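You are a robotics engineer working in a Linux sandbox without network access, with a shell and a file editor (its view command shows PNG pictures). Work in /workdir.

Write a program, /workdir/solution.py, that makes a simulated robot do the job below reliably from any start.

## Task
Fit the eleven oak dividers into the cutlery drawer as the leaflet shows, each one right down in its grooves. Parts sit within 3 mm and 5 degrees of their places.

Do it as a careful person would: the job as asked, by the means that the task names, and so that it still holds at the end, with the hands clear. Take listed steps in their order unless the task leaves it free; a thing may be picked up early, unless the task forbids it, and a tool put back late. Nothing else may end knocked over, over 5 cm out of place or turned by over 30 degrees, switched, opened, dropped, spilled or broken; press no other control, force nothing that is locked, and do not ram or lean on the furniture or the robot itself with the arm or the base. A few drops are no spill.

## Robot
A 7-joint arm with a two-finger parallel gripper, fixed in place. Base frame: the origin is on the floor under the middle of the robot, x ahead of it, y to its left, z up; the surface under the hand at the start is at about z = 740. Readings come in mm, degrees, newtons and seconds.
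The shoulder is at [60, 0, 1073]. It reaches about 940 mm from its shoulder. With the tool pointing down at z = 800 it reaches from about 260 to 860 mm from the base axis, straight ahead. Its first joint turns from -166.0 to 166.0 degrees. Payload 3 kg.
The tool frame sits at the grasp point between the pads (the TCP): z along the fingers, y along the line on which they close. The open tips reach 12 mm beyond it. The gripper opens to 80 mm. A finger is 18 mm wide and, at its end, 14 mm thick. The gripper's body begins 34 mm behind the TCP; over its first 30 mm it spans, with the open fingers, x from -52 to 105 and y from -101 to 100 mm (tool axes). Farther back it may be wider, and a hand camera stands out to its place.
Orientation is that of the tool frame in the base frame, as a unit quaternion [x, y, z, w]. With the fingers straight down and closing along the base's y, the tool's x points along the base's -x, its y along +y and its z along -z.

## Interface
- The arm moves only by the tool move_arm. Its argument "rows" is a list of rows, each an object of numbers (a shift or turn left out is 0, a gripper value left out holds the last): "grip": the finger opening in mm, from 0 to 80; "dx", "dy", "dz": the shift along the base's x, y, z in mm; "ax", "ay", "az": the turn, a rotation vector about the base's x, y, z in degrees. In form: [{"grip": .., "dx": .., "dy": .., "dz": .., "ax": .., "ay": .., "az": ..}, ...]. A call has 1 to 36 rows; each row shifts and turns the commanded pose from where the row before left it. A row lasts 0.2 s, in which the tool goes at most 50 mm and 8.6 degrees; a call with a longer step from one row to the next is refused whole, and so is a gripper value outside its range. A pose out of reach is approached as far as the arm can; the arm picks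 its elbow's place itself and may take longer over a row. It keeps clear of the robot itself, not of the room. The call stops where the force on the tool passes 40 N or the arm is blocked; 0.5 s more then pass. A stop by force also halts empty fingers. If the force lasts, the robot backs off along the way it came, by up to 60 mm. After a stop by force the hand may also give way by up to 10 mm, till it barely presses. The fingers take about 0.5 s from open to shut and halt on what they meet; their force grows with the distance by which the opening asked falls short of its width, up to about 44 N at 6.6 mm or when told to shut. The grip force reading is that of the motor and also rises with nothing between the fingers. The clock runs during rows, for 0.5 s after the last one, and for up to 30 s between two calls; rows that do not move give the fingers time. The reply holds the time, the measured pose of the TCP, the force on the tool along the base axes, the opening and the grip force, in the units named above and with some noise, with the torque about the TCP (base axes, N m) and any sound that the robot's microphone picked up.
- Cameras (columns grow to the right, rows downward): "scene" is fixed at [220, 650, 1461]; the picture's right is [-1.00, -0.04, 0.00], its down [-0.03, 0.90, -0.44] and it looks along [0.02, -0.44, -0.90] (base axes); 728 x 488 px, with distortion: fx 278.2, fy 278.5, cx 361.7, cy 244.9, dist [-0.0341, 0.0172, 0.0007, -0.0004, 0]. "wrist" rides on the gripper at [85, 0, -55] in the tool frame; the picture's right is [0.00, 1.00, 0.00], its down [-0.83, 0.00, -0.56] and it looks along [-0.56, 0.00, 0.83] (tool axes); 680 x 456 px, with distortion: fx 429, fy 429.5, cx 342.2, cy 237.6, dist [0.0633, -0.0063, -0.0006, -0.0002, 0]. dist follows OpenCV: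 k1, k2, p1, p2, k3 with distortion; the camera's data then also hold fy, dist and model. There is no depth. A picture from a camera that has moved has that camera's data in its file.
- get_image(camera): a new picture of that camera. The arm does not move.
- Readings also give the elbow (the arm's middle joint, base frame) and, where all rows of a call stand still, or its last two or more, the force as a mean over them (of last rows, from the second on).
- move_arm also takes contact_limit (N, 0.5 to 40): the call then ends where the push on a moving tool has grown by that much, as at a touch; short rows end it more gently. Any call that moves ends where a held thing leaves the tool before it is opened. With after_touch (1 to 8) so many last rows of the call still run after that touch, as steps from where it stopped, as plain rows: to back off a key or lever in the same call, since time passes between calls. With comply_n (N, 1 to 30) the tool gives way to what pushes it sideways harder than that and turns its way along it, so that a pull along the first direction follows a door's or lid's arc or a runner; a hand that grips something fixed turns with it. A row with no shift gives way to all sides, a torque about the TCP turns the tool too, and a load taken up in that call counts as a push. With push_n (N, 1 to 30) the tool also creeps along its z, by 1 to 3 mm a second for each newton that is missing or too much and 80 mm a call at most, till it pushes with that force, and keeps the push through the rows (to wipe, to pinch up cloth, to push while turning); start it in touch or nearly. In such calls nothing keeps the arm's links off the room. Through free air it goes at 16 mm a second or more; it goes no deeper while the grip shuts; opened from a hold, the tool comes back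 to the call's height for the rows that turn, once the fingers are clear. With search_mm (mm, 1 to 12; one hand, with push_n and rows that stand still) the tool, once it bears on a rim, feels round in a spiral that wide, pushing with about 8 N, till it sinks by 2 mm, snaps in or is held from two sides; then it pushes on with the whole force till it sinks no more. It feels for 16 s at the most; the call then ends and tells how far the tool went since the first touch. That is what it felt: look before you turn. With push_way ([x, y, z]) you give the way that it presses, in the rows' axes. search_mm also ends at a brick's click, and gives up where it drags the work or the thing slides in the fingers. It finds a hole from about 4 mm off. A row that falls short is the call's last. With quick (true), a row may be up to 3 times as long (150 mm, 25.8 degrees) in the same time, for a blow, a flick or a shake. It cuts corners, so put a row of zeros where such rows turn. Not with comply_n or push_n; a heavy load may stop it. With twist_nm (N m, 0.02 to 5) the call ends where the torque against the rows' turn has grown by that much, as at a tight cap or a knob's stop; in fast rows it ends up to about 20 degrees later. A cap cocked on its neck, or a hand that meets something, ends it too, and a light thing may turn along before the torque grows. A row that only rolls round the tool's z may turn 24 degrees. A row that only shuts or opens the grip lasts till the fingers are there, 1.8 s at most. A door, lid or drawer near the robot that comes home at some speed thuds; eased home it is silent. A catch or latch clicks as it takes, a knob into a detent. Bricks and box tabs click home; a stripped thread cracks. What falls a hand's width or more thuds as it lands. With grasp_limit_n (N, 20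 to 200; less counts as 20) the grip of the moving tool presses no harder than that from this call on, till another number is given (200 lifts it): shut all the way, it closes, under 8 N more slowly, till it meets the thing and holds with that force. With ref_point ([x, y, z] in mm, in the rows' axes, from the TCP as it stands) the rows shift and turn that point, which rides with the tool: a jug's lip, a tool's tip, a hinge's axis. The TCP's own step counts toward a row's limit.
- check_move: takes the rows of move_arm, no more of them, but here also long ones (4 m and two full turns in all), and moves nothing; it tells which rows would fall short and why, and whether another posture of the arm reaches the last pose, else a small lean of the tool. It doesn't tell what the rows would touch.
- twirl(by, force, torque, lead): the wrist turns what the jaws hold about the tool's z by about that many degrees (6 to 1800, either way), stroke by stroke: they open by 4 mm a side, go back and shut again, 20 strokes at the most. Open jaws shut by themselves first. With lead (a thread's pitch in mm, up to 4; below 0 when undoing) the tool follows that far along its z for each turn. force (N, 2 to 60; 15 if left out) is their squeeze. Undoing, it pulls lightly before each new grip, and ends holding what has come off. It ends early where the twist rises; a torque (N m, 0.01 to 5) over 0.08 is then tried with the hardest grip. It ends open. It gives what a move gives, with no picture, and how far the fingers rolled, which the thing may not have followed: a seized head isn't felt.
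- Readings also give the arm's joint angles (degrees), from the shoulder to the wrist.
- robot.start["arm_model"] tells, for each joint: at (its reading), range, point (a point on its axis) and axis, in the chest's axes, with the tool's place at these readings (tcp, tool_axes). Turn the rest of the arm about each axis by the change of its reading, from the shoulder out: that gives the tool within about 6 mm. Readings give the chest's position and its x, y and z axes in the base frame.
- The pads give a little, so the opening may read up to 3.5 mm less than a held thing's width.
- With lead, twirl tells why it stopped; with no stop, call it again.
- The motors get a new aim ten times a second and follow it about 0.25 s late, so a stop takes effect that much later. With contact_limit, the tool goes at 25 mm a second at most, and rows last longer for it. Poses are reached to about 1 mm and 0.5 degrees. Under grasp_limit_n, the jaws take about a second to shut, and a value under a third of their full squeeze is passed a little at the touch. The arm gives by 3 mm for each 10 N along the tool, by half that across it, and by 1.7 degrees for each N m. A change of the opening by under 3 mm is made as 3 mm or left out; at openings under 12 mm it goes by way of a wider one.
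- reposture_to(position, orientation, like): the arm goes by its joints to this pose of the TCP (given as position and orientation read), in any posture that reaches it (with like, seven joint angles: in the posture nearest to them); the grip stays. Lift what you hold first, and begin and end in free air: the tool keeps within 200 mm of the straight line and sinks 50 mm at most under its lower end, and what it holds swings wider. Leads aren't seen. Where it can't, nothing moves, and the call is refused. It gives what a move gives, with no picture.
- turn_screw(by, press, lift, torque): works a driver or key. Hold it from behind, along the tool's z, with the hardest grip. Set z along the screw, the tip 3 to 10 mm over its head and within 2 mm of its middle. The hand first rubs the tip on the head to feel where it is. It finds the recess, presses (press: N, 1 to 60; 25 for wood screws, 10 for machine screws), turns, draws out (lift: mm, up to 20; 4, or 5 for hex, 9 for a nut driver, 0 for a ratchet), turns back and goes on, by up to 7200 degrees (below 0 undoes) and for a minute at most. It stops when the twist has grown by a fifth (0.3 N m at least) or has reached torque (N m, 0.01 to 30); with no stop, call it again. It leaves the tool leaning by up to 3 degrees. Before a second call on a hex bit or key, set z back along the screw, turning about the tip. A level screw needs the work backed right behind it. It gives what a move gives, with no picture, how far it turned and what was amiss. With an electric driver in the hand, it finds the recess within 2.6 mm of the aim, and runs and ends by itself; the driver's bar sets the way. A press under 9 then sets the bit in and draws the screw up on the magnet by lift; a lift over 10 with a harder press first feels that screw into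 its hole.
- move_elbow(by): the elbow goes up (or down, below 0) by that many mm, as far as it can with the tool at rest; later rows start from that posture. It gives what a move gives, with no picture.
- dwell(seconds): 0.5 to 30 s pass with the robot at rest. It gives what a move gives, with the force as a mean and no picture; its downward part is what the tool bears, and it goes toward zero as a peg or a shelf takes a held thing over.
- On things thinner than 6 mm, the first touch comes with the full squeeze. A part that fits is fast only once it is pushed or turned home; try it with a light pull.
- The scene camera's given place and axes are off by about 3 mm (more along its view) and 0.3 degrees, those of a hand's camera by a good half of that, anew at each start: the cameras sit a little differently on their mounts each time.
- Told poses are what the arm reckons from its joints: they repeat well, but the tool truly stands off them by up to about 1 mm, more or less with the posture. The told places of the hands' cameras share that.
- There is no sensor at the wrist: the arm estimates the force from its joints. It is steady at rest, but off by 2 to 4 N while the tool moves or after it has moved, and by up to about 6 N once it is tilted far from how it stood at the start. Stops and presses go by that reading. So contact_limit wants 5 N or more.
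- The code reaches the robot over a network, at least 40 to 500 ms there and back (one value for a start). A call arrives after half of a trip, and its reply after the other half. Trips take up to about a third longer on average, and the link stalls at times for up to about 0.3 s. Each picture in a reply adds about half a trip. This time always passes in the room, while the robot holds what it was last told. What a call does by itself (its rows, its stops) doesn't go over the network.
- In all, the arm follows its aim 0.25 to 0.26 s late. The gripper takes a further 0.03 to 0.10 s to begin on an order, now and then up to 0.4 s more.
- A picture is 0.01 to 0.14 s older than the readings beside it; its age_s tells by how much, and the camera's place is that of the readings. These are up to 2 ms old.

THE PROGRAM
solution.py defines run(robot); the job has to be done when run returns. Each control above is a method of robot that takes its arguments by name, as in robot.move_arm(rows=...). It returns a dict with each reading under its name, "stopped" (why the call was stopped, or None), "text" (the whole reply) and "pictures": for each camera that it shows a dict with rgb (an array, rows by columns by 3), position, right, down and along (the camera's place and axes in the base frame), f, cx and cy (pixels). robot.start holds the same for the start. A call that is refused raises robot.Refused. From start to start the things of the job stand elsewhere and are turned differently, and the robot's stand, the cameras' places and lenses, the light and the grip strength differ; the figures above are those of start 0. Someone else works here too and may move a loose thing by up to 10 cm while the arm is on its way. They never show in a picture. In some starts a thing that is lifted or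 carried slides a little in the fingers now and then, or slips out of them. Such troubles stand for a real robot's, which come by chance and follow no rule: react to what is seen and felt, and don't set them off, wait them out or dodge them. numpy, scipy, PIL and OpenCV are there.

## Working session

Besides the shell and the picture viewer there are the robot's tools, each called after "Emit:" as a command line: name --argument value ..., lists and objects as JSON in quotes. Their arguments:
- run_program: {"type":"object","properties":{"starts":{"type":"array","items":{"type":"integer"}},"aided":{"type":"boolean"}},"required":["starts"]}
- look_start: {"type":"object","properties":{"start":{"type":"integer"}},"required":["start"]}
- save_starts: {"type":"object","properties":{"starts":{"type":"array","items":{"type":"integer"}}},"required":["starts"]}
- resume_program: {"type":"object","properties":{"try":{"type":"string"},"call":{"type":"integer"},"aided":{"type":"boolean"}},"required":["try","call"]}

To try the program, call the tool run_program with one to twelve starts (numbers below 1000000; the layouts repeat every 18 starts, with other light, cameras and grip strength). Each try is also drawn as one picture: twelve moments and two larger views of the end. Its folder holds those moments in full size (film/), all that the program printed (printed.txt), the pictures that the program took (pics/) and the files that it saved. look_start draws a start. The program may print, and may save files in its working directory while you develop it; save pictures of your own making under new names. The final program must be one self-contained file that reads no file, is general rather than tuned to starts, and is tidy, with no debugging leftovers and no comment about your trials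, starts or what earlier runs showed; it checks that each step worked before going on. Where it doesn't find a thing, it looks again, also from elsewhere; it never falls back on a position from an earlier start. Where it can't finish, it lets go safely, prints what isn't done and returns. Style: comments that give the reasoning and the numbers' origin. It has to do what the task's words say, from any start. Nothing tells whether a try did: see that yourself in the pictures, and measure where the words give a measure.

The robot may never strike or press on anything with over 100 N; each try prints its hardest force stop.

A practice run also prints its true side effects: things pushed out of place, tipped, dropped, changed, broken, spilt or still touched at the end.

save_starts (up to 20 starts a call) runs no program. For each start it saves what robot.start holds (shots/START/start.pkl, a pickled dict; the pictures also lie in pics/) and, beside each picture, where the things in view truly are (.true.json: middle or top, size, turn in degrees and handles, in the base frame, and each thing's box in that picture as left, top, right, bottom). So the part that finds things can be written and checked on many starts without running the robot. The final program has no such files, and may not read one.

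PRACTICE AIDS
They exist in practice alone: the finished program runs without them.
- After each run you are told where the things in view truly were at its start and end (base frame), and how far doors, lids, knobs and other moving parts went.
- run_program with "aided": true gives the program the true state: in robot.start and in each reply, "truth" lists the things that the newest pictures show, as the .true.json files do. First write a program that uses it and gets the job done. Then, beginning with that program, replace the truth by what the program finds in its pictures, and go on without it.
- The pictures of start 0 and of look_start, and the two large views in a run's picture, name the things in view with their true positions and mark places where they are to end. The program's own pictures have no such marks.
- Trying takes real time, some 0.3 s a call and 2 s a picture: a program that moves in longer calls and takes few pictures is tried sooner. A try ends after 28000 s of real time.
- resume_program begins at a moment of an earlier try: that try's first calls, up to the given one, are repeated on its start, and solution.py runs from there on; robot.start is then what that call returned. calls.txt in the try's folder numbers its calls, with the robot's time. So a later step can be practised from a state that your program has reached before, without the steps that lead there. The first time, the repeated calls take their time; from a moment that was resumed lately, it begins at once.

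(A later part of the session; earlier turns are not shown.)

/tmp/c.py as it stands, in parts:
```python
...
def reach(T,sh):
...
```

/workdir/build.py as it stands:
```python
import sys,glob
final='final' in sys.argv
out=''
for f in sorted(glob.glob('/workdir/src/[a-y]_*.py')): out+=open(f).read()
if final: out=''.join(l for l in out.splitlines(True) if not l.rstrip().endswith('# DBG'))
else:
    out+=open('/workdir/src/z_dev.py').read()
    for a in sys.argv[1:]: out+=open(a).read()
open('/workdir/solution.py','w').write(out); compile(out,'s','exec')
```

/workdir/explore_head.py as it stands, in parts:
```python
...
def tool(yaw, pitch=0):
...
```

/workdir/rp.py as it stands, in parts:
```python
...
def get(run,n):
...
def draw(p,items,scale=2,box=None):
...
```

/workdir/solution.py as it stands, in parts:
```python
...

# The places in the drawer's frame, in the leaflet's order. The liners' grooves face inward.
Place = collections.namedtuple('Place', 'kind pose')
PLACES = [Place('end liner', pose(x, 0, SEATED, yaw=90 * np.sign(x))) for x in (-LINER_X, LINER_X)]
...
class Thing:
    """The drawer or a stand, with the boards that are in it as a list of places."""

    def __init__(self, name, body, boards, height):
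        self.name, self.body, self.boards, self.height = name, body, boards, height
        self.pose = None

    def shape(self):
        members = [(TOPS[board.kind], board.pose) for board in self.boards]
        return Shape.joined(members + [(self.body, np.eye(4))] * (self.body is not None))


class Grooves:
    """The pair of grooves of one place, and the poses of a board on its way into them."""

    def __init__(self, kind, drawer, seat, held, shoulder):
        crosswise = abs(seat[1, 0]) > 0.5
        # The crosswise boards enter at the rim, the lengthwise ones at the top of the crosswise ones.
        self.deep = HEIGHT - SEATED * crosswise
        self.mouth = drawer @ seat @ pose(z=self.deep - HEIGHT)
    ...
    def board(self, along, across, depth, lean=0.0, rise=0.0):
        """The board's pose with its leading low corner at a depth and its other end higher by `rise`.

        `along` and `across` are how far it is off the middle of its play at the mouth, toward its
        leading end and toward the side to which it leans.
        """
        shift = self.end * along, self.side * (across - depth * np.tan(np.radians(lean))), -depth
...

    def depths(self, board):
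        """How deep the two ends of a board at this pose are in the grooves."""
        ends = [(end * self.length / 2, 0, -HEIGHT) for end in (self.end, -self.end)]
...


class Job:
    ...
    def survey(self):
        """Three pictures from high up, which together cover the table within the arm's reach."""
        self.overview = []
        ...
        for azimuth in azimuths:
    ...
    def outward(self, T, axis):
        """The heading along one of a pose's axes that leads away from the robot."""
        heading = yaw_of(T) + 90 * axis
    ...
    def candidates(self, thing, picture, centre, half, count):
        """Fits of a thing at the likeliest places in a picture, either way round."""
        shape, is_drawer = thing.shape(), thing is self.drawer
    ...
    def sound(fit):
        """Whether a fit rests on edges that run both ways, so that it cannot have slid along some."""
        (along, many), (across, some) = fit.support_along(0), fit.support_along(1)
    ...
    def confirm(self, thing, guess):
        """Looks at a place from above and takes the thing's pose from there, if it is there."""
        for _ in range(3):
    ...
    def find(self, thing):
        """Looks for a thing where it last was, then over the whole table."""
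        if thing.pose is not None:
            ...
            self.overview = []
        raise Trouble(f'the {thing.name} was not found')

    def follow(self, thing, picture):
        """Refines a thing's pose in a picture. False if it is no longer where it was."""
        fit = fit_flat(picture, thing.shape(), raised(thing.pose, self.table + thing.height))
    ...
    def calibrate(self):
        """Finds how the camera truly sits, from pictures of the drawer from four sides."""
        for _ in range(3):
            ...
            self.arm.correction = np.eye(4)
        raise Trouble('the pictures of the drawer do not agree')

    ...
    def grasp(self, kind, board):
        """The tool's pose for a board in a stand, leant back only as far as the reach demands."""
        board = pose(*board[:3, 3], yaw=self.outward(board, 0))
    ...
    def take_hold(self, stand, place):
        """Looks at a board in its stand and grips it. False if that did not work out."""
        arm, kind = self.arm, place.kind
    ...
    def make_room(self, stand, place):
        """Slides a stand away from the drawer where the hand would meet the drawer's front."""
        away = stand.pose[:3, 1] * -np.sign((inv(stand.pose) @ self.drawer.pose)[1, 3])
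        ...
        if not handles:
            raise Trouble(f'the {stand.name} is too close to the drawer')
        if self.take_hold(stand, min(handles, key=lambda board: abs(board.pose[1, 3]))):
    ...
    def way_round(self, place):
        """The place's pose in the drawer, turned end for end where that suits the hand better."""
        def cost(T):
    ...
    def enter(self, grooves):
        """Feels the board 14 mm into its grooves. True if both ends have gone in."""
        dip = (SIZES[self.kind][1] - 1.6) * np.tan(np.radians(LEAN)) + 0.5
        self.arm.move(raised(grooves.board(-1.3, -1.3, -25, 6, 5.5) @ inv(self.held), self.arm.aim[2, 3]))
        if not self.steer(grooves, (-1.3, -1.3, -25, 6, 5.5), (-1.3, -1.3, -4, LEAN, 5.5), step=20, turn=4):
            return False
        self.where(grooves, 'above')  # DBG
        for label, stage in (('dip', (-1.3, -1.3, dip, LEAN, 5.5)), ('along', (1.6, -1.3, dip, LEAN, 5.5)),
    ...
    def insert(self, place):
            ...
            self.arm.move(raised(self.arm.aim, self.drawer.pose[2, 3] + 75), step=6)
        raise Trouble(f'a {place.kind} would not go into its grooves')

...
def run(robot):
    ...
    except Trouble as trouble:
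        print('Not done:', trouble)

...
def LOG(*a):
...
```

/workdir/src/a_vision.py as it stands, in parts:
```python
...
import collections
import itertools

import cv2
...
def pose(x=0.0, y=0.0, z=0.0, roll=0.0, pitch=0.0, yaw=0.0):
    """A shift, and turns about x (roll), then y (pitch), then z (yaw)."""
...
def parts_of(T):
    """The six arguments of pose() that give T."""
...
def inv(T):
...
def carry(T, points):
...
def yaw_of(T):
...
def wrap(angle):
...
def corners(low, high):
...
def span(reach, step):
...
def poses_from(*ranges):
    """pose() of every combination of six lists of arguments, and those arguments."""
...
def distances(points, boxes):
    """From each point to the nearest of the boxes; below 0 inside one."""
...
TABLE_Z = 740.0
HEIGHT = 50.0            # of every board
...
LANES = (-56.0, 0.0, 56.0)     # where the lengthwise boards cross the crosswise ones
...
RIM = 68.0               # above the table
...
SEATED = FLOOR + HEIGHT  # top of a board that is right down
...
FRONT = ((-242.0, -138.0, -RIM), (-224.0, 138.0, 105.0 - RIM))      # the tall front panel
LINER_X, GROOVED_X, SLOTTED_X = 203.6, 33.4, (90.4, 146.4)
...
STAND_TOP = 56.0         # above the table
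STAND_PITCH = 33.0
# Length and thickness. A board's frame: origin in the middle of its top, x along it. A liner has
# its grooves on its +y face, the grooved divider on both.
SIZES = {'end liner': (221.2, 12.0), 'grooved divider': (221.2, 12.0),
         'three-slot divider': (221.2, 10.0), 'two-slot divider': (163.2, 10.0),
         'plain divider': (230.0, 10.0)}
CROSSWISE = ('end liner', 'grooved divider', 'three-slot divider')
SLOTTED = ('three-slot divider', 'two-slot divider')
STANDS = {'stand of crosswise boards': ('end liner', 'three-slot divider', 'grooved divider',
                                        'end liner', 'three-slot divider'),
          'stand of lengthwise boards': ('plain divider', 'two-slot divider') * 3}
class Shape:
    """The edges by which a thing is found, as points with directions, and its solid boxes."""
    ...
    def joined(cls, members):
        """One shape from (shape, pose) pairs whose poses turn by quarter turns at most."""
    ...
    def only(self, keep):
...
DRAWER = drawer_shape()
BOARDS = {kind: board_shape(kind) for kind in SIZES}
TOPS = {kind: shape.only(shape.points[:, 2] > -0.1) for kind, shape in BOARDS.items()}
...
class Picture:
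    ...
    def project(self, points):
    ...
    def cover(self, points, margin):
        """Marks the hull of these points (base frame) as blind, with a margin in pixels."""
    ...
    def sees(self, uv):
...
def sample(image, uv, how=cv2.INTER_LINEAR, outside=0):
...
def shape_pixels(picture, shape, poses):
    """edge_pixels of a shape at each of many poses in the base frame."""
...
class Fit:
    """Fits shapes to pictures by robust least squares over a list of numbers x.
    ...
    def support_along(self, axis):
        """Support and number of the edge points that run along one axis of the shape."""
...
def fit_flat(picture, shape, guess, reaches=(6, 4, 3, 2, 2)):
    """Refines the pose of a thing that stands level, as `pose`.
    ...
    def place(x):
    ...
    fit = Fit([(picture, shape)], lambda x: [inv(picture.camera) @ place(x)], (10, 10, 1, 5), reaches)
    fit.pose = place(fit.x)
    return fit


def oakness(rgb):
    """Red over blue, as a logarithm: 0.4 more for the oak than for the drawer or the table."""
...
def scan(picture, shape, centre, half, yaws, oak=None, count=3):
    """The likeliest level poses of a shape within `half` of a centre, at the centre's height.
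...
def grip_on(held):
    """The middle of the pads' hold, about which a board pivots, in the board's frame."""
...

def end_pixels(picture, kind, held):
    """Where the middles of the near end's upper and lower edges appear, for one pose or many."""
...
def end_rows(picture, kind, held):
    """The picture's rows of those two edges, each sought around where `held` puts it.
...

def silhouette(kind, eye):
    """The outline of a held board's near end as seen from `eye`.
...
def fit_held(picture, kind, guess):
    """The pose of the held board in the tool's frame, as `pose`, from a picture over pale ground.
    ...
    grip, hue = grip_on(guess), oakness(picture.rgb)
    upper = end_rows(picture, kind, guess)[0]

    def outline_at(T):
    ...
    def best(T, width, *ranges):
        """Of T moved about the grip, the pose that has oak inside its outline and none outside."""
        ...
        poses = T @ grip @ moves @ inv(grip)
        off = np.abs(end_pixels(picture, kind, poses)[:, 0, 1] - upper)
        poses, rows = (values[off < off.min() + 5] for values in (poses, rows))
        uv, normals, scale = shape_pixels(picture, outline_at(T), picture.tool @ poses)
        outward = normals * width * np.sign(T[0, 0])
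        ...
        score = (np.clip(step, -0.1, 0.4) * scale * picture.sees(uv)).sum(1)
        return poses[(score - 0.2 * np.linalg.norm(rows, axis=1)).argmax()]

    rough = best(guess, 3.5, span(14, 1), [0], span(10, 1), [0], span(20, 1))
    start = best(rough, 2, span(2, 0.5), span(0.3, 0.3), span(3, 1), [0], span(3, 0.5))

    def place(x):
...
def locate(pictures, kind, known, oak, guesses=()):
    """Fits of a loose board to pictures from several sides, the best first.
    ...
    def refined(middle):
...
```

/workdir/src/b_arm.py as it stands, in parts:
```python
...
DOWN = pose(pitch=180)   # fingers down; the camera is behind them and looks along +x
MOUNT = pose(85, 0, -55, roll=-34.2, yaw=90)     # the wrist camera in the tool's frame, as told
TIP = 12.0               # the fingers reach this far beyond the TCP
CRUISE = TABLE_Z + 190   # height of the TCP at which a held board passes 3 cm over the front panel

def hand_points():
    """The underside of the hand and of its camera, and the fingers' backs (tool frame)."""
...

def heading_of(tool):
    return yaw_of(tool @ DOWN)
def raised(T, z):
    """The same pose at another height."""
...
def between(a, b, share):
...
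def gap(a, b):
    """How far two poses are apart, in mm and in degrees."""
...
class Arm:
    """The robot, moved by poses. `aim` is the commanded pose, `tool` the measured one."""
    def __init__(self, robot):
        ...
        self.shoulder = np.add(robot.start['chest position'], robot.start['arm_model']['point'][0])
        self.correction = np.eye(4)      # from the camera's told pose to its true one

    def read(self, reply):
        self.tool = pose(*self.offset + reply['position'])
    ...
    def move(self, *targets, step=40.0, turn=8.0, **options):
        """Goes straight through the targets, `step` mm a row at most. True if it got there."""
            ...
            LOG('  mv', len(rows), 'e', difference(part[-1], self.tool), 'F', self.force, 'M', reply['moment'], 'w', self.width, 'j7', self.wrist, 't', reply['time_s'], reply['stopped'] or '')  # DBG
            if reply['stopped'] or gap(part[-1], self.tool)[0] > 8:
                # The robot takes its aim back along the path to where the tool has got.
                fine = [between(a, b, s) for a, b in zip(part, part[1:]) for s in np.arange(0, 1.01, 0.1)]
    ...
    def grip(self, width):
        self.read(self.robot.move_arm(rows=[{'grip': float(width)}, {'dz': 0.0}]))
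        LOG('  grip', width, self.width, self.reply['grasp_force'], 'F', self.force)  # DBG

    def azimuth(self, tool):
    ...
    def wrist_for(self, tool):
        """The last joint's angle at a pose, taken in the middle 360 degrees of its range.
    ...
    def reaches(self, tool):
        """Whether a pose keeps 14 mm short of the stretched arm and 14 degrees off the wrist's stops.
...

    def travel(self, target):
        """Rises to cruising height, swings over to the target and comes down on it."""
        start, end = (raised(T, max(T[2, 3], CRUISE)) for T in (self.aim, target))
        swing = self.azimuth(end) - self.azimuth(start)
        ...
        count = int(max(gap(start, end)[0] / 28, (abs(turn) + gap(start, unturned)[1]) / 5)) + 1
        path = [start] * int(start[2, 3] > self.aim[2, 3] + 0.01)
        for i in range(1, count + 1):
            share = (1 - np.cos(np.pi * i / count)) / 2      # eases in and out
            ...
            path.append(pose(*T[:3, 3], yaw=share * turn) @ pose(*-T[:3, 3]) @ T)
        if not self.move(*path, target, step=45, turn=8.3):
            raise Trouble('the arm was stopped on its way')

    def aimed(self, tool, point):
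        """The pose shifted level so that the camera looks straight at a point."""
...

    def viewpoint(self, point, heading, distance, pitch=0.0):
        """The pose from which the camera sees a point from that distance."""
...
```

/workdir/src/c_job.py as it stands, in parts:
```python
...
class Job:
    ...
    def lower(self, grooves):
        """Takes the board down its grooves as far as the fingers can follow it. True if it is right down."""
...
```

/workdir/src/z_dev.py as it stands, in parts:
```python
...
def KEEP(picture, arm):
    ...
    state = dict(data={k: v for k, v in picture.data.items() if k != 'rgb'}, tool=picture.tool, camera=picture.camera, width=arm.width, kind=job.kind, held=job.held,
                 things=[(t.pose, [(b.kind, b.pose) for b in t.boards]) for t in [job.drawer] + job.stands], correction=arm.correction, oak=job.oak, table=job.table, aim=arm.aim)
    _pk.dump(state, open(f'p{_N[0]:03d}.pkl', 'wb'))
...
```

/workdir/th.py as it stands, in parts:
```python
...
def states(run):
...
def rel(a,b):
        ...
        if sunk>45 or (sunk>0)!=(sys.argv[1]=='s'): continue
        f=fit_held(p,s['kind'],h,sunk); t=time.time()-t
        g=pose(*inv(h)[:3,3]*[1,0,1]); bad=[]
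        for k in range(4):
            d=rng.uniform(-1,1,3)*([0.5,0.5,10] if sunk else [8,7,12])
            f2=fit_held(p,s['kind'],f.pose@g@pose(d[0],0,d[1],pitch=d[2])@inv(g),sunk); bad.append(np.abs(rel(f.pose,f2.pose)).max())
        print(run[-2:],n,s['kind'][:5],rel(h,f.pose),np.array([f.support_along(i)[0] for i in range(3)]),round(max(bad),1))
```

```bash
cd /workdir && grep -A6 "board plain" data/013_start15/log.txt | cut -c1-130 | head -14; python - <<'E'
from th import *
ims=[]
for run,n in (('013_start15',51),('013_start15',52),('013_start15',56),('013_start15',57),('013_start3',14),('013_start3',15)):
    p,s=get(run,n); S=states(run); t=S[n if S[n]['kind'] else n+1]; h=t['held']; kind=t['kind']
    sh=silhouette(kind,inv(inv(p.camera)@p.tool@h)[:3,3]); top=TOPS[kind]; k=top.points[(np.abs(top.along[:,1])>.9)]
    p.data=dict(p.data,rgb=np.clip(255*(p.data['rgb']/255.)**0.55,0,255).astype(np.uint8))
    ims.append(draw(p,[(carry(p.tool@h,sh.points[::2]),(0,255,0)),(carry(p.tool@h,k),(0,0,255))],2,(275,0,405,456)))
cv2.imwrite('v/p.jpg',np.hstack(ims),[1,92])
E
```

```text
 board plain divider [-0.16 -0.03 0.28 0.02] [0.29 0.06 0.59 0.05] (0.89 152) (1.00 6)
  mv 6 e [0.32 1.26 0.19 0.04 0.32 -0.06] F [0.50 0.80 0.10] M (-0.16 0.17 -0.08) w 19.50 j7 -72.70 t 302.30 
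  mv 7 e [0.02 -0.24 0.69 0.04 0.32 -0.06] F [0.90 0.60 0.50] M (-0.27 0.17 -0.08) w 19.50 j7 -72.90 t 304.60 
  grip 0 9.60 34.00 F [1.00 0.60 0.60]
  PIC 35 dtool [-0.07 -0.10 -0.10 0.06 -0.04 -0.00]
 prior [-46.25 -0.01 -3.31 0.30 -0.03 -0.06]
  mv 7 e [-0.23 0.02 0.97 -0.03 0.41 0.11] F [-2.00 1.10 2.00] M (-0.13 0.24 -0.03) w 9.60 j7 -72.60 t 308.30 
--
 board plain divider [-0.12 0.01 0.37 0.01] [0.29 0.06 0.53 0.05] (0.97 152) (1.00 6)
  mv 6 e [0.20 0.24 0.03 -0.16 0.02 -0.09] F [-0.70 0.50 0.70] M (-0.21 -0.03 -0.08) w 20.10 j7 -77.00 t 477.70 
  mv 7 e [-0.00 0.74 -0.27 -0.16 0.02 -0.09] F [0.70 -0.20 0.10] M (-0.04 0.29 -0.01) w 20.10 j7 -77.20 t 479.90 
  grip 0 9.60 34.00 F [0.50 -0.30 0.30]
  PIC 51 dtool [-0.35 0.03 -0.05 0.04 -0.09 -0.09]
 prior [-45.35 0.54 -4.22 -0.01 0.03 -0.03]
```

View /workdir/v/p.jpg

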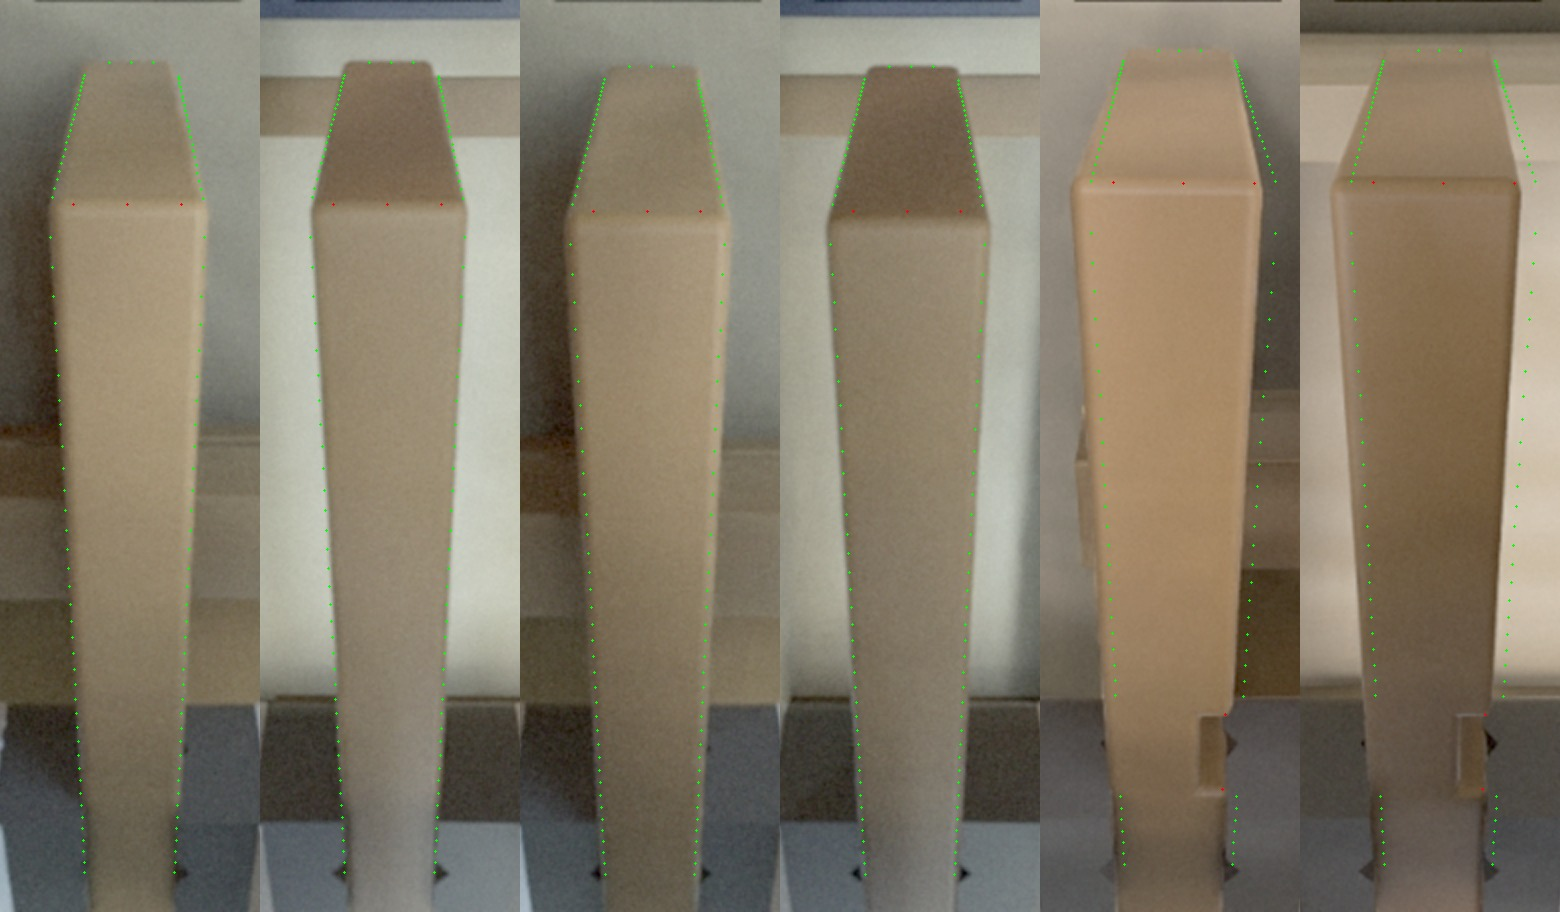

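```bash
cd /workdir && python - <<'E'
s=open('src/a_vision.py').read()
a=s.index('def end_pixels('); b=s.index('def silhouette(')
s=s[:a]+'''def crease_pixel(picture, kind, held):
    """Where the middle of the near end's upper edge appears, for one pose or many."""
    x = (SIZES[kind][0] / 2 - 0.5) * np.sign(held[..., 0, 0].mean())
    return picture.project((picture.tool @ held @ (x, 0, -0.1, 1))[..., :3])


def crease_row(picture, kind, held):
    """The picture's row of that edge, sought around where `held` puts it.

    The edge is eased and shows as a band of some 9 rows. It needs no particular ground behind
    it: going up the picture along the smooth top, it is the first change of colour.
    """
    column, row = crease_pixel(picture, kind, held)
    strip = picture.data['rgb'][:, int(column) - 12:int(column) + 13].mean(1)
    change = np.linalg.norm(ndimage.gaussian_filter1d(np.log(strip + 4), 1, axis=0, order=1), axis=1)
    rows = np.arange(len(change))
    # The window stops short of the fingers and of the first slot, some 140 rows lower.
    window = (rows > np.clip(row - 75, 8, 380)) & (rows < np.clip(row + 90, 50, 420))
    band = np.maximum(change - 2 * np.percentile(change[window], 30), 0) * window
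    smooth = ndimage.gaussian_filter1d(band, 3)
    last = rows[smooth >= min(0.5 * smooth.max(), 0.015)].max()
    band = band * (rows > last - 15) * (rows <= last)
    return band @ rows / max(band.sum(), 1e-9)


def pivoted(picture, kind, held, rows):
    """`held`, pivoted about the grip so far that the crease appears so many rows lower."""
    grip = grip_on(held)
    poses = held @ grip @ poses_from([0], [0], [0], [0], span(20, 0.25), [0])[0] @ inv(grip)
    shifts = crease_pixel(picture, kind, poses)[:, 1] - crease_pixel(picture, kind, held)[1]
    return poses[np.abs(shifts - rows).argmin()]


'''+s[b:]
s=s.replace("    upper = end_rows(picture, kind, guess)[0]\n","    crease = crease_row(picture, kind, guess)\n")
s=s.replace("""        off = np.abs(end_pixels(picture, kind, poses)[:, 0, 1] - upper)
        poses, rows = (values[off < off.min() + 5] for values in (poses, rows))
        uv, normals, scale = shape_pixels(picture, outline_at(T), picture.tool @ poses)""","""        off = np.abs(crease_pixel(picture, kind, poses)[:, 1] - crease)
        poses, rows = (values[off < off.min() + 6] for values in (poses, rows))
        uv, normals, scale = shape_pixels(picture, outline_at(T).only(slice(0, None, 2)), picture.tool @ poses)""")
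s=s.replace("span(14, 1), [0], span(10, 1), [0], span(20, 1))","span(14, 1), span(1.4, 0.7), span(9, 1.5), [0], span(18, 1.5))")
s=s.replace("span(2, 0.5), span(0.3, 0.3), span(3, 1), [0], span(3, 0.5))","span(2, 0.5), span(0.4, 0.2), span(3, 1), [0], span(3, 0.5))")
s=s.replace("score - 0.2 * np","score - 0.1 * np")
s=s.replace("""    fit.pose = place(fit.x)
    return fit


# ---------------------------------------------------------------- a board that lies""","""    fit.pose, fit.crease = place(fit.x), crease
    return fit


# ---------------------------------------------------------------- a board that lies""")
open('src/a_vision.py','w').write(s)
s=open('th.py').read()
s=s.replace("fit_held(p,s['kind'],h,sunk)","fit_held(p,s['kind'],h)").replace("@inv(g),sunk)","@inv(g))").replace("[8,7,12]","[6,6,9]")
open('th.py','w').write(s)
E
python build.py; time python th.py h 013_start15 013_start3 013_start9 013_start7 | sed 's/\[ */[/g; s/  */ /g' | awk '$NF>0.3 || /t3 /'
```

```text
15 48 two-s [-1.9 0.7 -3.4 0.5 -3.1 -0.6] [0.6 0. 0.8] 14.8
15 62 plain [-0.9 -0.5 -1.4 0.4 -1.7 0.4] [0.6 0. 0.8] 6.9
15 64 plain [-0.8 -0.5 -1.6 0.4 -1.6 0.4] [0.9 0. 0.9] 9.7
15 65 plain [-1.1 -0.7 -2.1 0.3 -2.2 0.6] [0.7 0. 0.9] 15.0
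15 66 plain [-1.1 -0.3 -1.9 0.4 -2.1 0.2] [0.6 0. 0.9] 15.7
t3 15 end l [-0.1 1.2 -1.3 -0.4 -2.2 -0.1] [1. 1. 0.6] 2.2
t9 23 groov [-0.2 -0. 0.3 0.6 -0.1 0.1] [1. 1. 1.] 12.3
t9 28 three [-0.2 0.1 0.9 0.6 -0.1 0.1] [0.8 1. 1. ] 10.9
t9 40 two-s [0.2 0.1 1.7 0.5 0.9 0. ] [0.8 0. 0.8] 12.3
t9 44 two-s [0.1 0.1 1.4 -0.6 0.2 0.2] [0.9 1. 0.8] 13.5
t9 48 two-s [-2.5 0.7 -3.6 0.1 -2.1 -0.3] [0.6 0. 0.7] 16.2
t9 63 plain [-0.7 -0.3 0.4 0.1 0.5 0.3] [0.8 0. 0.9] 2.2
t7 36 two-s [-0.7 0.1 1.6 0.2 0.2 -0.1] [0.8 0. 0.8] 16.7
t7 41 two-s [0.2 0.2 1.1 0.4 -0.3 -0.2] [0.8 1. 0.8] 0.6
real	0m30.040s
user	0m28.948s
sys	0m1.818s
```

```bash
cd /workdir && python - <<'E'
s=open('src/a_vision.py').read()
a=s.index("    # The window stops short of the fingers"); b=s.index("    band = np.maximum(change - 2")
s=s[:a]+'''    # The window stops 30 mm short of the fingers, and so of the first slot.
    stop = carry(picture.tool @ held, (inv(held)[0, 3] + 30 * np.sign(held[0, 0]), 0, 0))
    window = (rows > 8) & (rows < np.clip(picture.project(stop)[1], 50, 440))
'''+s[b:]
s=s.replace("column, row = crease_pixel(picture, kind, held)","column = np.clip(crease_pixel(picture, kind, held)[0], 100, 580)")
s=s.replace('''"""The picture's row of that edge, sought around where `held` puts it.''','''"""The row in which the picture shows that edge.''')
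a=s.index("    rough = best(guess, 3.5"); b=s.index("# ---------------------------------------------------------------- a board that lies")
s=s[:a]+'''    def refined(start, loose):
        def place(x):
            return start @ grip @ pose(*x) @ inv(grip)

        fit = Fit([(picture, outline_at(start))], lambda x: [to_camera @ place(x)],
                  (3, 1, loose, 1, loose, 0.5), (3, 3, 2, 2, 2))
        fit.pose, fit.crease = place(fit.x), crease
        return fit

    rough = best(guess, 3.5, span(14, 1), span(1.4, 0.7), span(9, 1.5), [0], span(18, 1.5))
    moved = refined(best(rough, 2, span(2, 0.5), span(0.4, 0.2), span(3, 1), [0], span(3, 0.5)), 3)
    # A sheen on the eased edges can feign a millimetre or two of height. So the board is taken
    # to have kept its height and pitch unless the picture clearly says otherwise.
    kept = refined(best(guess, 2, span(2, 0.25), span(1.6, 0.1), [0], span(1, 1), [0]), 0.01)
    LOG('   kept', kept.hits.sum(), kept.count, 'moved', moved.hits.sum(), moved.count, parts_of(inv(grip) @ inv(guess) @ moved.pose @ grip))  # DBG
    return kept if kept.support > 0.85 * moved.support else moved


'''+s[b:]
open('src/a_vision.py','w').write(s)
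E
python build.py; cat > tr.py <<'E'
from th import *
import solution
for run in sys.argv[1:]:
    for n,s in states(run).items():
        if s['kind'] and s['tool'][2,3]>900:
            p,_=get(run,n); L=[]; solution.LOG=lambda *a:L.append(a)
            f=fit_held(p,s['kind'],s['held']); a=L[0]
            print(run[-2:],n,s['kind'][:5],f'{a[1]/a[2]:.2f} {a[4]/a[5]:.2f}',a[6][[0,1,2,4]],'->',rel(s['held'],f.pose)[[0,1,2,4]])
E
python tr.py 013_start15 013_start3 013_start9 013_start7 | sed 's/\[ */[/g; s/  */ /g'
```

```text
15 13 end l 1.00 1.00 [-0.1 0.1 0.3 0.1] -> [0.1 -0.2 0. -0. ]
15 17 end l 0.56 0.99 [0.2 0.1 -0.4 3.6] -> [-0.5 -0.1 -0.5 -3.6]
15 21 groov 1.00 1.00 [-0.1 0.1 -0.1 0.2] -> [0.1 -0.1 0. -0. ]
15 26 three 1.00 1.00 [0.3 0.1 0.4 0.3] -> [-0.2 -0.2 -0. -0. ]
15 31 three 0.97 0.98 [0.5 0.1 0.5 0.2] -> [-0.5 -0.2 0. -0. ]
15 38 two-s 0.75 0.85 [1.2 0.2 0.2 1. ] -> [-0.8 -0.1 0. -0. ]
15 43 two-s 0.71 0.84 [1.2 0.1 -2.3 2.5] -> [-1.4 -0.1 -2.3 -2.5]
15 48 two-s 0.67 0.72 [1.6 -0.8 -3.4 3.1] -> [-0.4 -0.1 0. 0. ]
15 52 plain 0.98 1.00 [0.1 0.1 -0.1 0.1] -> [-0.1 -0.2 -0. -0. ]
15 57 plain 0.86 1.00 [-0.5 0.2 3.4 0.1] -> [0.4 -0.8 -0. 0. ]
15 62 plain 0.76 0.79 [0.7 0.5 -1.4 1.7] -> [-0.2 -0.5 0. -0. ]
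15 63 plain 0.81 0.93 [0.9 0.3 -2.1 1.9] -> [-0.8 -0.2 -0. 0. ]
15 64 plain 0.73 0.87 [0.7 0.5 -1.6 1.6] -> [-0.8 -0.5 -1.6 -1.6]
15 65 plain 0.77 0.87 [0.9 0.7 -2.1 2.2] -> [-0.8 -0.5 -0. -0. ]
15 66 plain 0.78 0.81 [1. 0.3 -1.9 2.1] -> [-0.3 -0.5 0. -0. ]
t3 15 end l 0.95 0.80 [-0.1 -1.1 -1.3 2.2] -> [0.1 1.1 0. -0. ]
t9 15 end l 1.00 0.99 [0.2 0. -0.1 0.2] -> [-0.1 0. 0. -0. ]
t9 19 end l 1.00 1.00 [0.3 -0. 0.3 0.1] -> [-0.2 -0. 0. -0. ]
t9 23 groov 1.00 1.00 [0.2 -0. 0.3 0.1] -> [-0.2 -0. -0. -0. ]
t9 28 three 0.93 0.93 [0.2 -0.1 0.9 0.1] -> [-0.2 0.1 -0. -0. ]
t9 30 three 0.78 0.96 [0.1 0.1 1.3 -1.8] -> [0.1 -0.1 1.3 1.8]
t9 35 three 0.81 0.98 [-0.2 -0. 1.5 -0.1] -> [0.2 -0. 1.5 0.1]
t9 40 two-s 0.71 0.77 [-0.2 -0.2 1.7 -0.9] -> [0. -0.1 -0. -0. ]
t9 44 two-s 0.70 0.83 [-0.1 -0.1 1.4 -0.2] -> [0.1 0.1 1.4 0.2]
t9 48 two-s 0.84 0.61 [2.4 -0.7 -3.6 2.1] -> [-0.7 -0.3 -0. -0. ]
t9 52 plain 0.87 0.95 [0.8 -0. -0.2 0.4] -> [-0.8 -0. 0. -0. ]
t9 57 plain 0.94 0.96 [0.4 -0. 0.3 -0.3] -> [-0.4 -0. -0. -0. ]
t9 62 plain 0.79 0.92 [0.6 0.4 0.5 -0.8] -> [-0.6 -0.4 -0. 0. ]
t9 63 plain 0.82 0.89 [0.7 0.2 0.4 -0.5] -> [-0.1 0. -0. -0. ]
t7 13 end l 0.86 0.99 [-0.5 -0.2 1. 0. ] -> [0.5 0.3 -0. -0. ]
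t7 17 end l 1.00 1.00 [-0. -0.2 0.1 0.2] -> [0.1 0.2 0. -0. ]
t7 21 groov 1.00 1.00 [-0.1 -0.2 0.7 0.1] -> [0.1 0.3 -0. -0. ]
t7 26 three 0.96 0.96 [0.1 -0.3 0. 0.1] -> [-0.1 0.3 0. -0. ]
t7 31 three 0.85 0.94 [0.2 -0.3 0.8 -0.1] -> [-0.3 0.4 -0. -0. ]
t7 36 two-s 0.63 0.79 [0.7 -0.2 1.6 -0.2] -> [-0.7 0.1 1.6 0.2]
t7 41 two-s 0.76 0.81 [-0.2 -0.3 1.1 0.3] -> [0.3 0.2 0. 0. ]
t7 42 two-s 0.80 0.83 [0.3 -0. 0.4 0.4] -> [-0.2 -0. -0. -0. ]
t7 46 two-s 0.80 0.84 [-0.3 -0.2 1.7 -1.2] -> [0. 0.1 0. 0. ]
t7 51 plain 0.94 0.96 [0.3 -0.1 0.8 -0.8] -> [-0.4 0.2 0. -0. ]
t7 56 plain 0.97 0.95 [0.2 -0.2 0. -0.1] -> [-0.2 0.2 -0. -0. ]
t7 61 plain 0.87 0.97 [0. -0.1 0.9 -1.2] -> [-0.1 0.1 -0. 0. ]
```

```bash
cd /workdir && python - <<'E'
s=open('src/a_vision.py').read()
s=s.replace("    return kept if kept.support > 0.85 * moved.support else moved","    return moved if moved.support > min(0.96, 1.18 * kept.support) else kept")
open('src/a_vision.py','w').write(s)

s=open('src/b_arm.py').read()
a=s.index('def hand_points():'); b=s.index('def heading_of(')
s=s[:a]+'''def hand_points(opening):
    """Points on the fingers, the hand, its camera and the wrist behind them (tool frame)."""
    fingers = [(x, side * (opening / 2 + share * (14 + max(0, -4 - z) * 0.56)), z)
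               for x in (-9, 0, 9) for side in (1, -1) for share in (0, 0.5, 1)
               for z in np.linspace(-34, TIP, 10)]
    underside = [(x, y, -np.interp(abs(y), (88, 98, 102), (34, 41, 50)))
                 for x in range(-32, 33, 8) for y in range(-102, 103, 6)]
    flanks = [(x, y, z) for x in (-32, 0, 32) for y in range(-102, 103, 17) for z in (-55, -75, -95)]
    camera = [(x, y, z) for x in range(38, 103, 8) for y in (-24, -8, 8, 24) for z in (-49, -85)]
    wrist = [(55 * np.cos(a), 55 * np.sin(a), z) for a in np.radians(range(0, 360, 30))
             for z in range(-240, -59, 30)]
    return np.array(fingers + underside + flanks + camera + wrist, float)


class Trouble(Exception):
    """A step did not work, and trying it again has not helped."""


class Slipped(Exception):
    """The board has left the fingers."""


def tilt_of(tool):
    """How far the fingers are from pointing straight down."""
    return np.degrees(np.arccos(np.clip(-tool[2, 2], -1, 1)))


'''+s[b:]
s=s.replace("""        self.correction = np.eye(4)      # from the camera's told pose to its true one
""","""        self.correction = np.eye(4)      # from the camera's told pose to its true one
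        self.load = 0.0                  # the opening at which something is held
""")
s=s.replace("""            if reply['stopped'] or gap(part[-1], self.tool)[0] > 8:
""","""            if self.width < self.load - 4:
                self.aim, self.load = self.tool, 0.0
                raise Slipped
            if reply['stopped'] or gap(part[-1], self.tool)[0] > 8:
""")
s=s.replace("""        self.read(self.robot.move_arm(rows=[{'grip': float(width)}, {'dz': 0.0}]))
""","""        self.read(self.robot.move_arm(rows=[{'grip': float(width)}, {'dz': 0.0}]))
        self.load = self.width * (width == 0)
""")
s=s.replace('''    def travel(self, target):
        """Rises to cruising height, swings over to the target and comes down on it."""
        start, end = (raised(T, max(T[2, 3], CRUISE)) for T in (self.aim, target))''','''    def route(self, target, height):
        """Poses that swing from above the tool to above the target, at least at that height."""
        start, end = (raised(T, max(T[2, 3], height)) for T in (self.aim, target))''')
s=s.replace("""        path = [start] * int(start[2, 3] > self.aim[2, 3] + 0.01)
""","""        path = [start]
""")
s=s.replace("""        if not self.move(*path, target, step=45, turn=8.3):
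""","""        return path

    def travel(self, target, height=CRUISE):
        if not self.move(*self.route(target, height), target, step=45, turn=8.3):
""")
open('src/b_arm.py','w').write(s)
E
cat > src/c_job.py <<'E'

# ---------------------------------------------------------------- the job

# The places in the drawer's frame, in the leaflet's order. The liners' grooves face inward.
Place = collections.namedtuple('Place', 'kind pose')
FRONT_BAY = (GROOVED_X - LINER_X) / 2
PLACES = [Place('end liner', pose(x, 0, SEATED, yaw=90 * np.sign(x))) for x in (-LINER_X, LINER_X)]
PLACES += [Place('grooved divider', pose(GROOVED_X, 0, SEATED, yaw=90))]
PLACES += [Place('three-slot divider', pose(x, 0, SEATED, yaw=90)) for x in SLOTTED_X]
PLACES += [Place('two-slot divider', pose((GROOVED_X + LINER_X) / 2, y, SEATED)) for y in (0, *LANES[::2])]
PLACES += [Place('plain divider', pose(FRONT_BAY, y, SEATED)) for y in (0, *LANES[::2])]

OPENING = 20.0           # leaves 3 mm to the board and to its neighbours in the stand
LEAN = 19.0              # a board passes its groove's mouth at a lean of up to 20 degrees
KNOB = ((-275.0, -18.0, -35.0), (-242.0, 18.0, 5.0))

# `board` and `tool` are poses. A grip that is `fit` is one with which the board can be fitted.
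Grip = collections.namedtuple('Grip', 'tool held width fit')


def working_grip(kind, pitch):
    """The tool's pose in the frame of a board that is to be fitted, leant back by `pitch`.

    That far from the end, the camera looks down on the whole end face. A liner is gripped
    higher, because the fingers cannot follow it down beside the drawer's end.
    """
    from_end, depth = 66 - pitch / 2, 2 if kind == 'end liner' else 4
    return pose(from_end - SIZES[kind][0] / 2, 0, -depth, pitch=-pitch) @ DOWN


def ways_up(kind):
    """A board without slots is the same upside down."""
    return [np.eye(4)] + [pose(z=-HEIGHT, pitch=180)] * (kind not in SLOTTED)


class Thing:
    """The drawer or a stand, with the boards that are in it as a list of places."""

    def __init__(self, name, body, boards, height, extra):
        self.name, self.body, self.boards, self.height = name, body, boards, height
        self.extra = np.array([extra], float)    # the box round a part that is not modelled
        self.pose = None

    def shape(self, models=TOPS):
        members = [(models[board.kind], board.pose) for board in self.boards]
        nothing = Shape(np.zeros((0, 3)), np.zeros((0, 3)), np.zeros((0, 2, 3)))
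        return Shape.joined(members + [(self.body or nothing, np.eye(4))])


def stand_of(name, kinds):
    boards = [Place(kind, pose(y=(i - (len(kinds) - 1) / 2) * STAND_PITCH)) for i, kind in enumerate(kinds)]
    y = boards[-1].pose[1, 3] + 14
    return Thing(name, None, boards, STAND_TOP, ((-66, -y, -STAND_TOP), (66, y, 18 - STAND_TOP)))


class Grooves:
    """The pair of grooves of one place, and the poses of a board on its way into them."""

    def __init__(self, kind, drawer, seat, held, shoulder):
        # The crosswise boards enter at the rim, the lengthwise ones at the top of the crosswise ones.
        self.mouth = drawer @ seat @ pose(z=-SEATED * (kind in CROSSWISE))
        self.at_front = kind == 'end liner' and seat[0, 3] < 0
        # The end under the camera leads. A liner leans inward, the others toward the robot.
        self.end = np.sign(held[0, 0])
        self.side = 1 if kind == 'end liner' else np.sign((inv(self.mouth) @ pose(*shoulder))[1, 3])
        self.length, thickness = SIZES[kind]
        self.corner = np.array([self.end * self.length / 2, self.side * thickness / 2, 0])

    def board(self, along, across, depth, lean=0.0, rise=0.0):
        """The board's pose with its leading low corner at a depth and its other end higher by `rise`.

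        `along` and `across` are how far it is off the middle of its play at the mouth, toward its
        leading end and toward the side to which it leans.
        """
        shift = self.end * along, self.side * (across - depth * np.tan(np.radians(lean))), -depth
        tilt = pose(*self.corner + shift, roll=-self.side * lean, pitch=self.end * np.degrees(rise / self.length))
        return self.mouth @ tilt @ pose(*(0, 0, HEIGHT) - self.corner)

    def depths(self, board):
        """How deep the two ends of a board at this pose are in the grooves."""
        ends = [(end * self.length / 2, 0, -HEIGHT) for end in (self.end, -self.end)]
        return -carry(inv(self.mouth) @ board, ends)[:, 2]


class Job:
    def __init__(self, robot):
        self.arm = Arm(robot)
        self.drawer = Thing('drawer', DRAWER, [], RIM, KNOB)
        self.stands = [stand_of(name, kinds) for name, kinds in STANDS.items()]
        self.table = TABLE_Z
        self.oak = None          # oakness above which a pixel is oak, in this light
        self.kind = None         # of the board in the fingers
        self.held = None         # its pose in the tool's frame
        self.crease = None       # the row in which the camera sees its crease at that pose
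        self.loose = None        # where a board was last that is neither held nor in a stand or place
        self.overview = []

    # ------------------------------------------------------------ finding things

    def look(self):
        """A picture from which the hand and the held board are left out."""
        picture = self.arm.look()
        picture.whole = picture.blind.copy()
        if self.kind:
            picture.cover(carry(picture.tool @ self.held, BOARDS[self.kind].points), 12)
        return picture

    def survey(self):
        """Three pictures from high up, which together cover the table within the arm's reach."""
        self.overview = []
        azimuths = sorted((5, 42, 80), reverse=self.arm.azimuth(self.arm.aim) > 42)
        for azimuth in azimuths:
            self.travel(pose(*self.arm.shoulder[:2], TABLE_Z + 390, yaw=azimuth) @ pose(400) @ DOWN)
            self.overview.append(self.look())

    def outward(self, T, axis):
        """The heading along one of a pose's axes that leads away from the robot."""
        heading = yaw_of(T) + 90 * axis
        return heading + 180 * (abs(wrap(heading - self.arm.azimuth(T))) > 90)

    def viewpoint(self, thing, T):
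        if thing is self.drawer:
            return self.arm.viewpoint(T[:3, 3], self.outward(T, 1), 380)
        return self.arm.viewpoint(T[:3, 3], self.outward(T, 0), 290)

    def candidates(self, thing, picture, centre, half, count):
        """Fits of a thing at the likeliest places in a picture, either way round."""
        shape, is_drawer = thing.shape(), thing is self.drawer
        centre = np.r_[centre[:2], self.table + thing.height]
        found = scan(picture, shape, centre, half, np.arange(0, 180, 1.5 if is_drawer else 2.5),
                     None if is_drawer else self.oak, count)
        fits = [max((fit_flat(picture, shape, T @ pose(yaw=turn)) for turn in (0, 180)),
                    key=lambda fit: fit.hits.sum()) for _, T in found]
        return sorted(fits, key=lambda fit: -fit.hits.sum())

    @staticmethod
    def sound(fit):
        """Whether a fit rests on edges that run both ways, so that it cannot have slid along some."""
        (along, many), (across, some) = fit.support_along(0), fit.support_along(1)
        return min(many, some) >= 6 and min(along, across) > 0.4 and fit.support > 0.6

    def confirm(self, thing, guess):
        """Looks at a place from above and takes the thing's pose from there, if it is there."""
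        for _ in range(3):
            self.travel(self.viewpoint(thing, guess))
            picture = self.look()
            fit = self.candidates(thing, picture, guess[:3, 3], 130, 3)[0]
            LOG(' confirm', thing.name, parts_of(fit.pose), fit.support, fit.support_along(0), fit.support_along(1), fit.count / len(thing.shape().points))  # DBG
            if not self.sound(fit):
                return False
            # Seen askew or off centre, some of it may be out of the picture: look once more.
            shift, turn = gap(self.viewpoint(thing, fit.pose), self.viewpoint(thing, guess))
            if shift < 70 and turn < 20:
                thing.pose, thing.picture = fit.pose, picture
                return True
            guess = fit.pose
        return False

    def find(self, thing):
        """Looks for a thing where it last was, then over the whole table."""
        if thing.pose is not None:
            self.overview = []
            if self.confirm(thing, thing.pose):
                return
        for _ in range(2):
            if not self.overview:
                self.survey()
            fits = []
            for picture in self.overview:
                picture.camera = picture.told @ self.arm.correction
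                eye, along = picture.camera[:3, 3], picture.camera[:3, 2]
                fits += self.candidates(thing, picture, eye + along * (self.table - eye[2]) / along[2], 400, 2)
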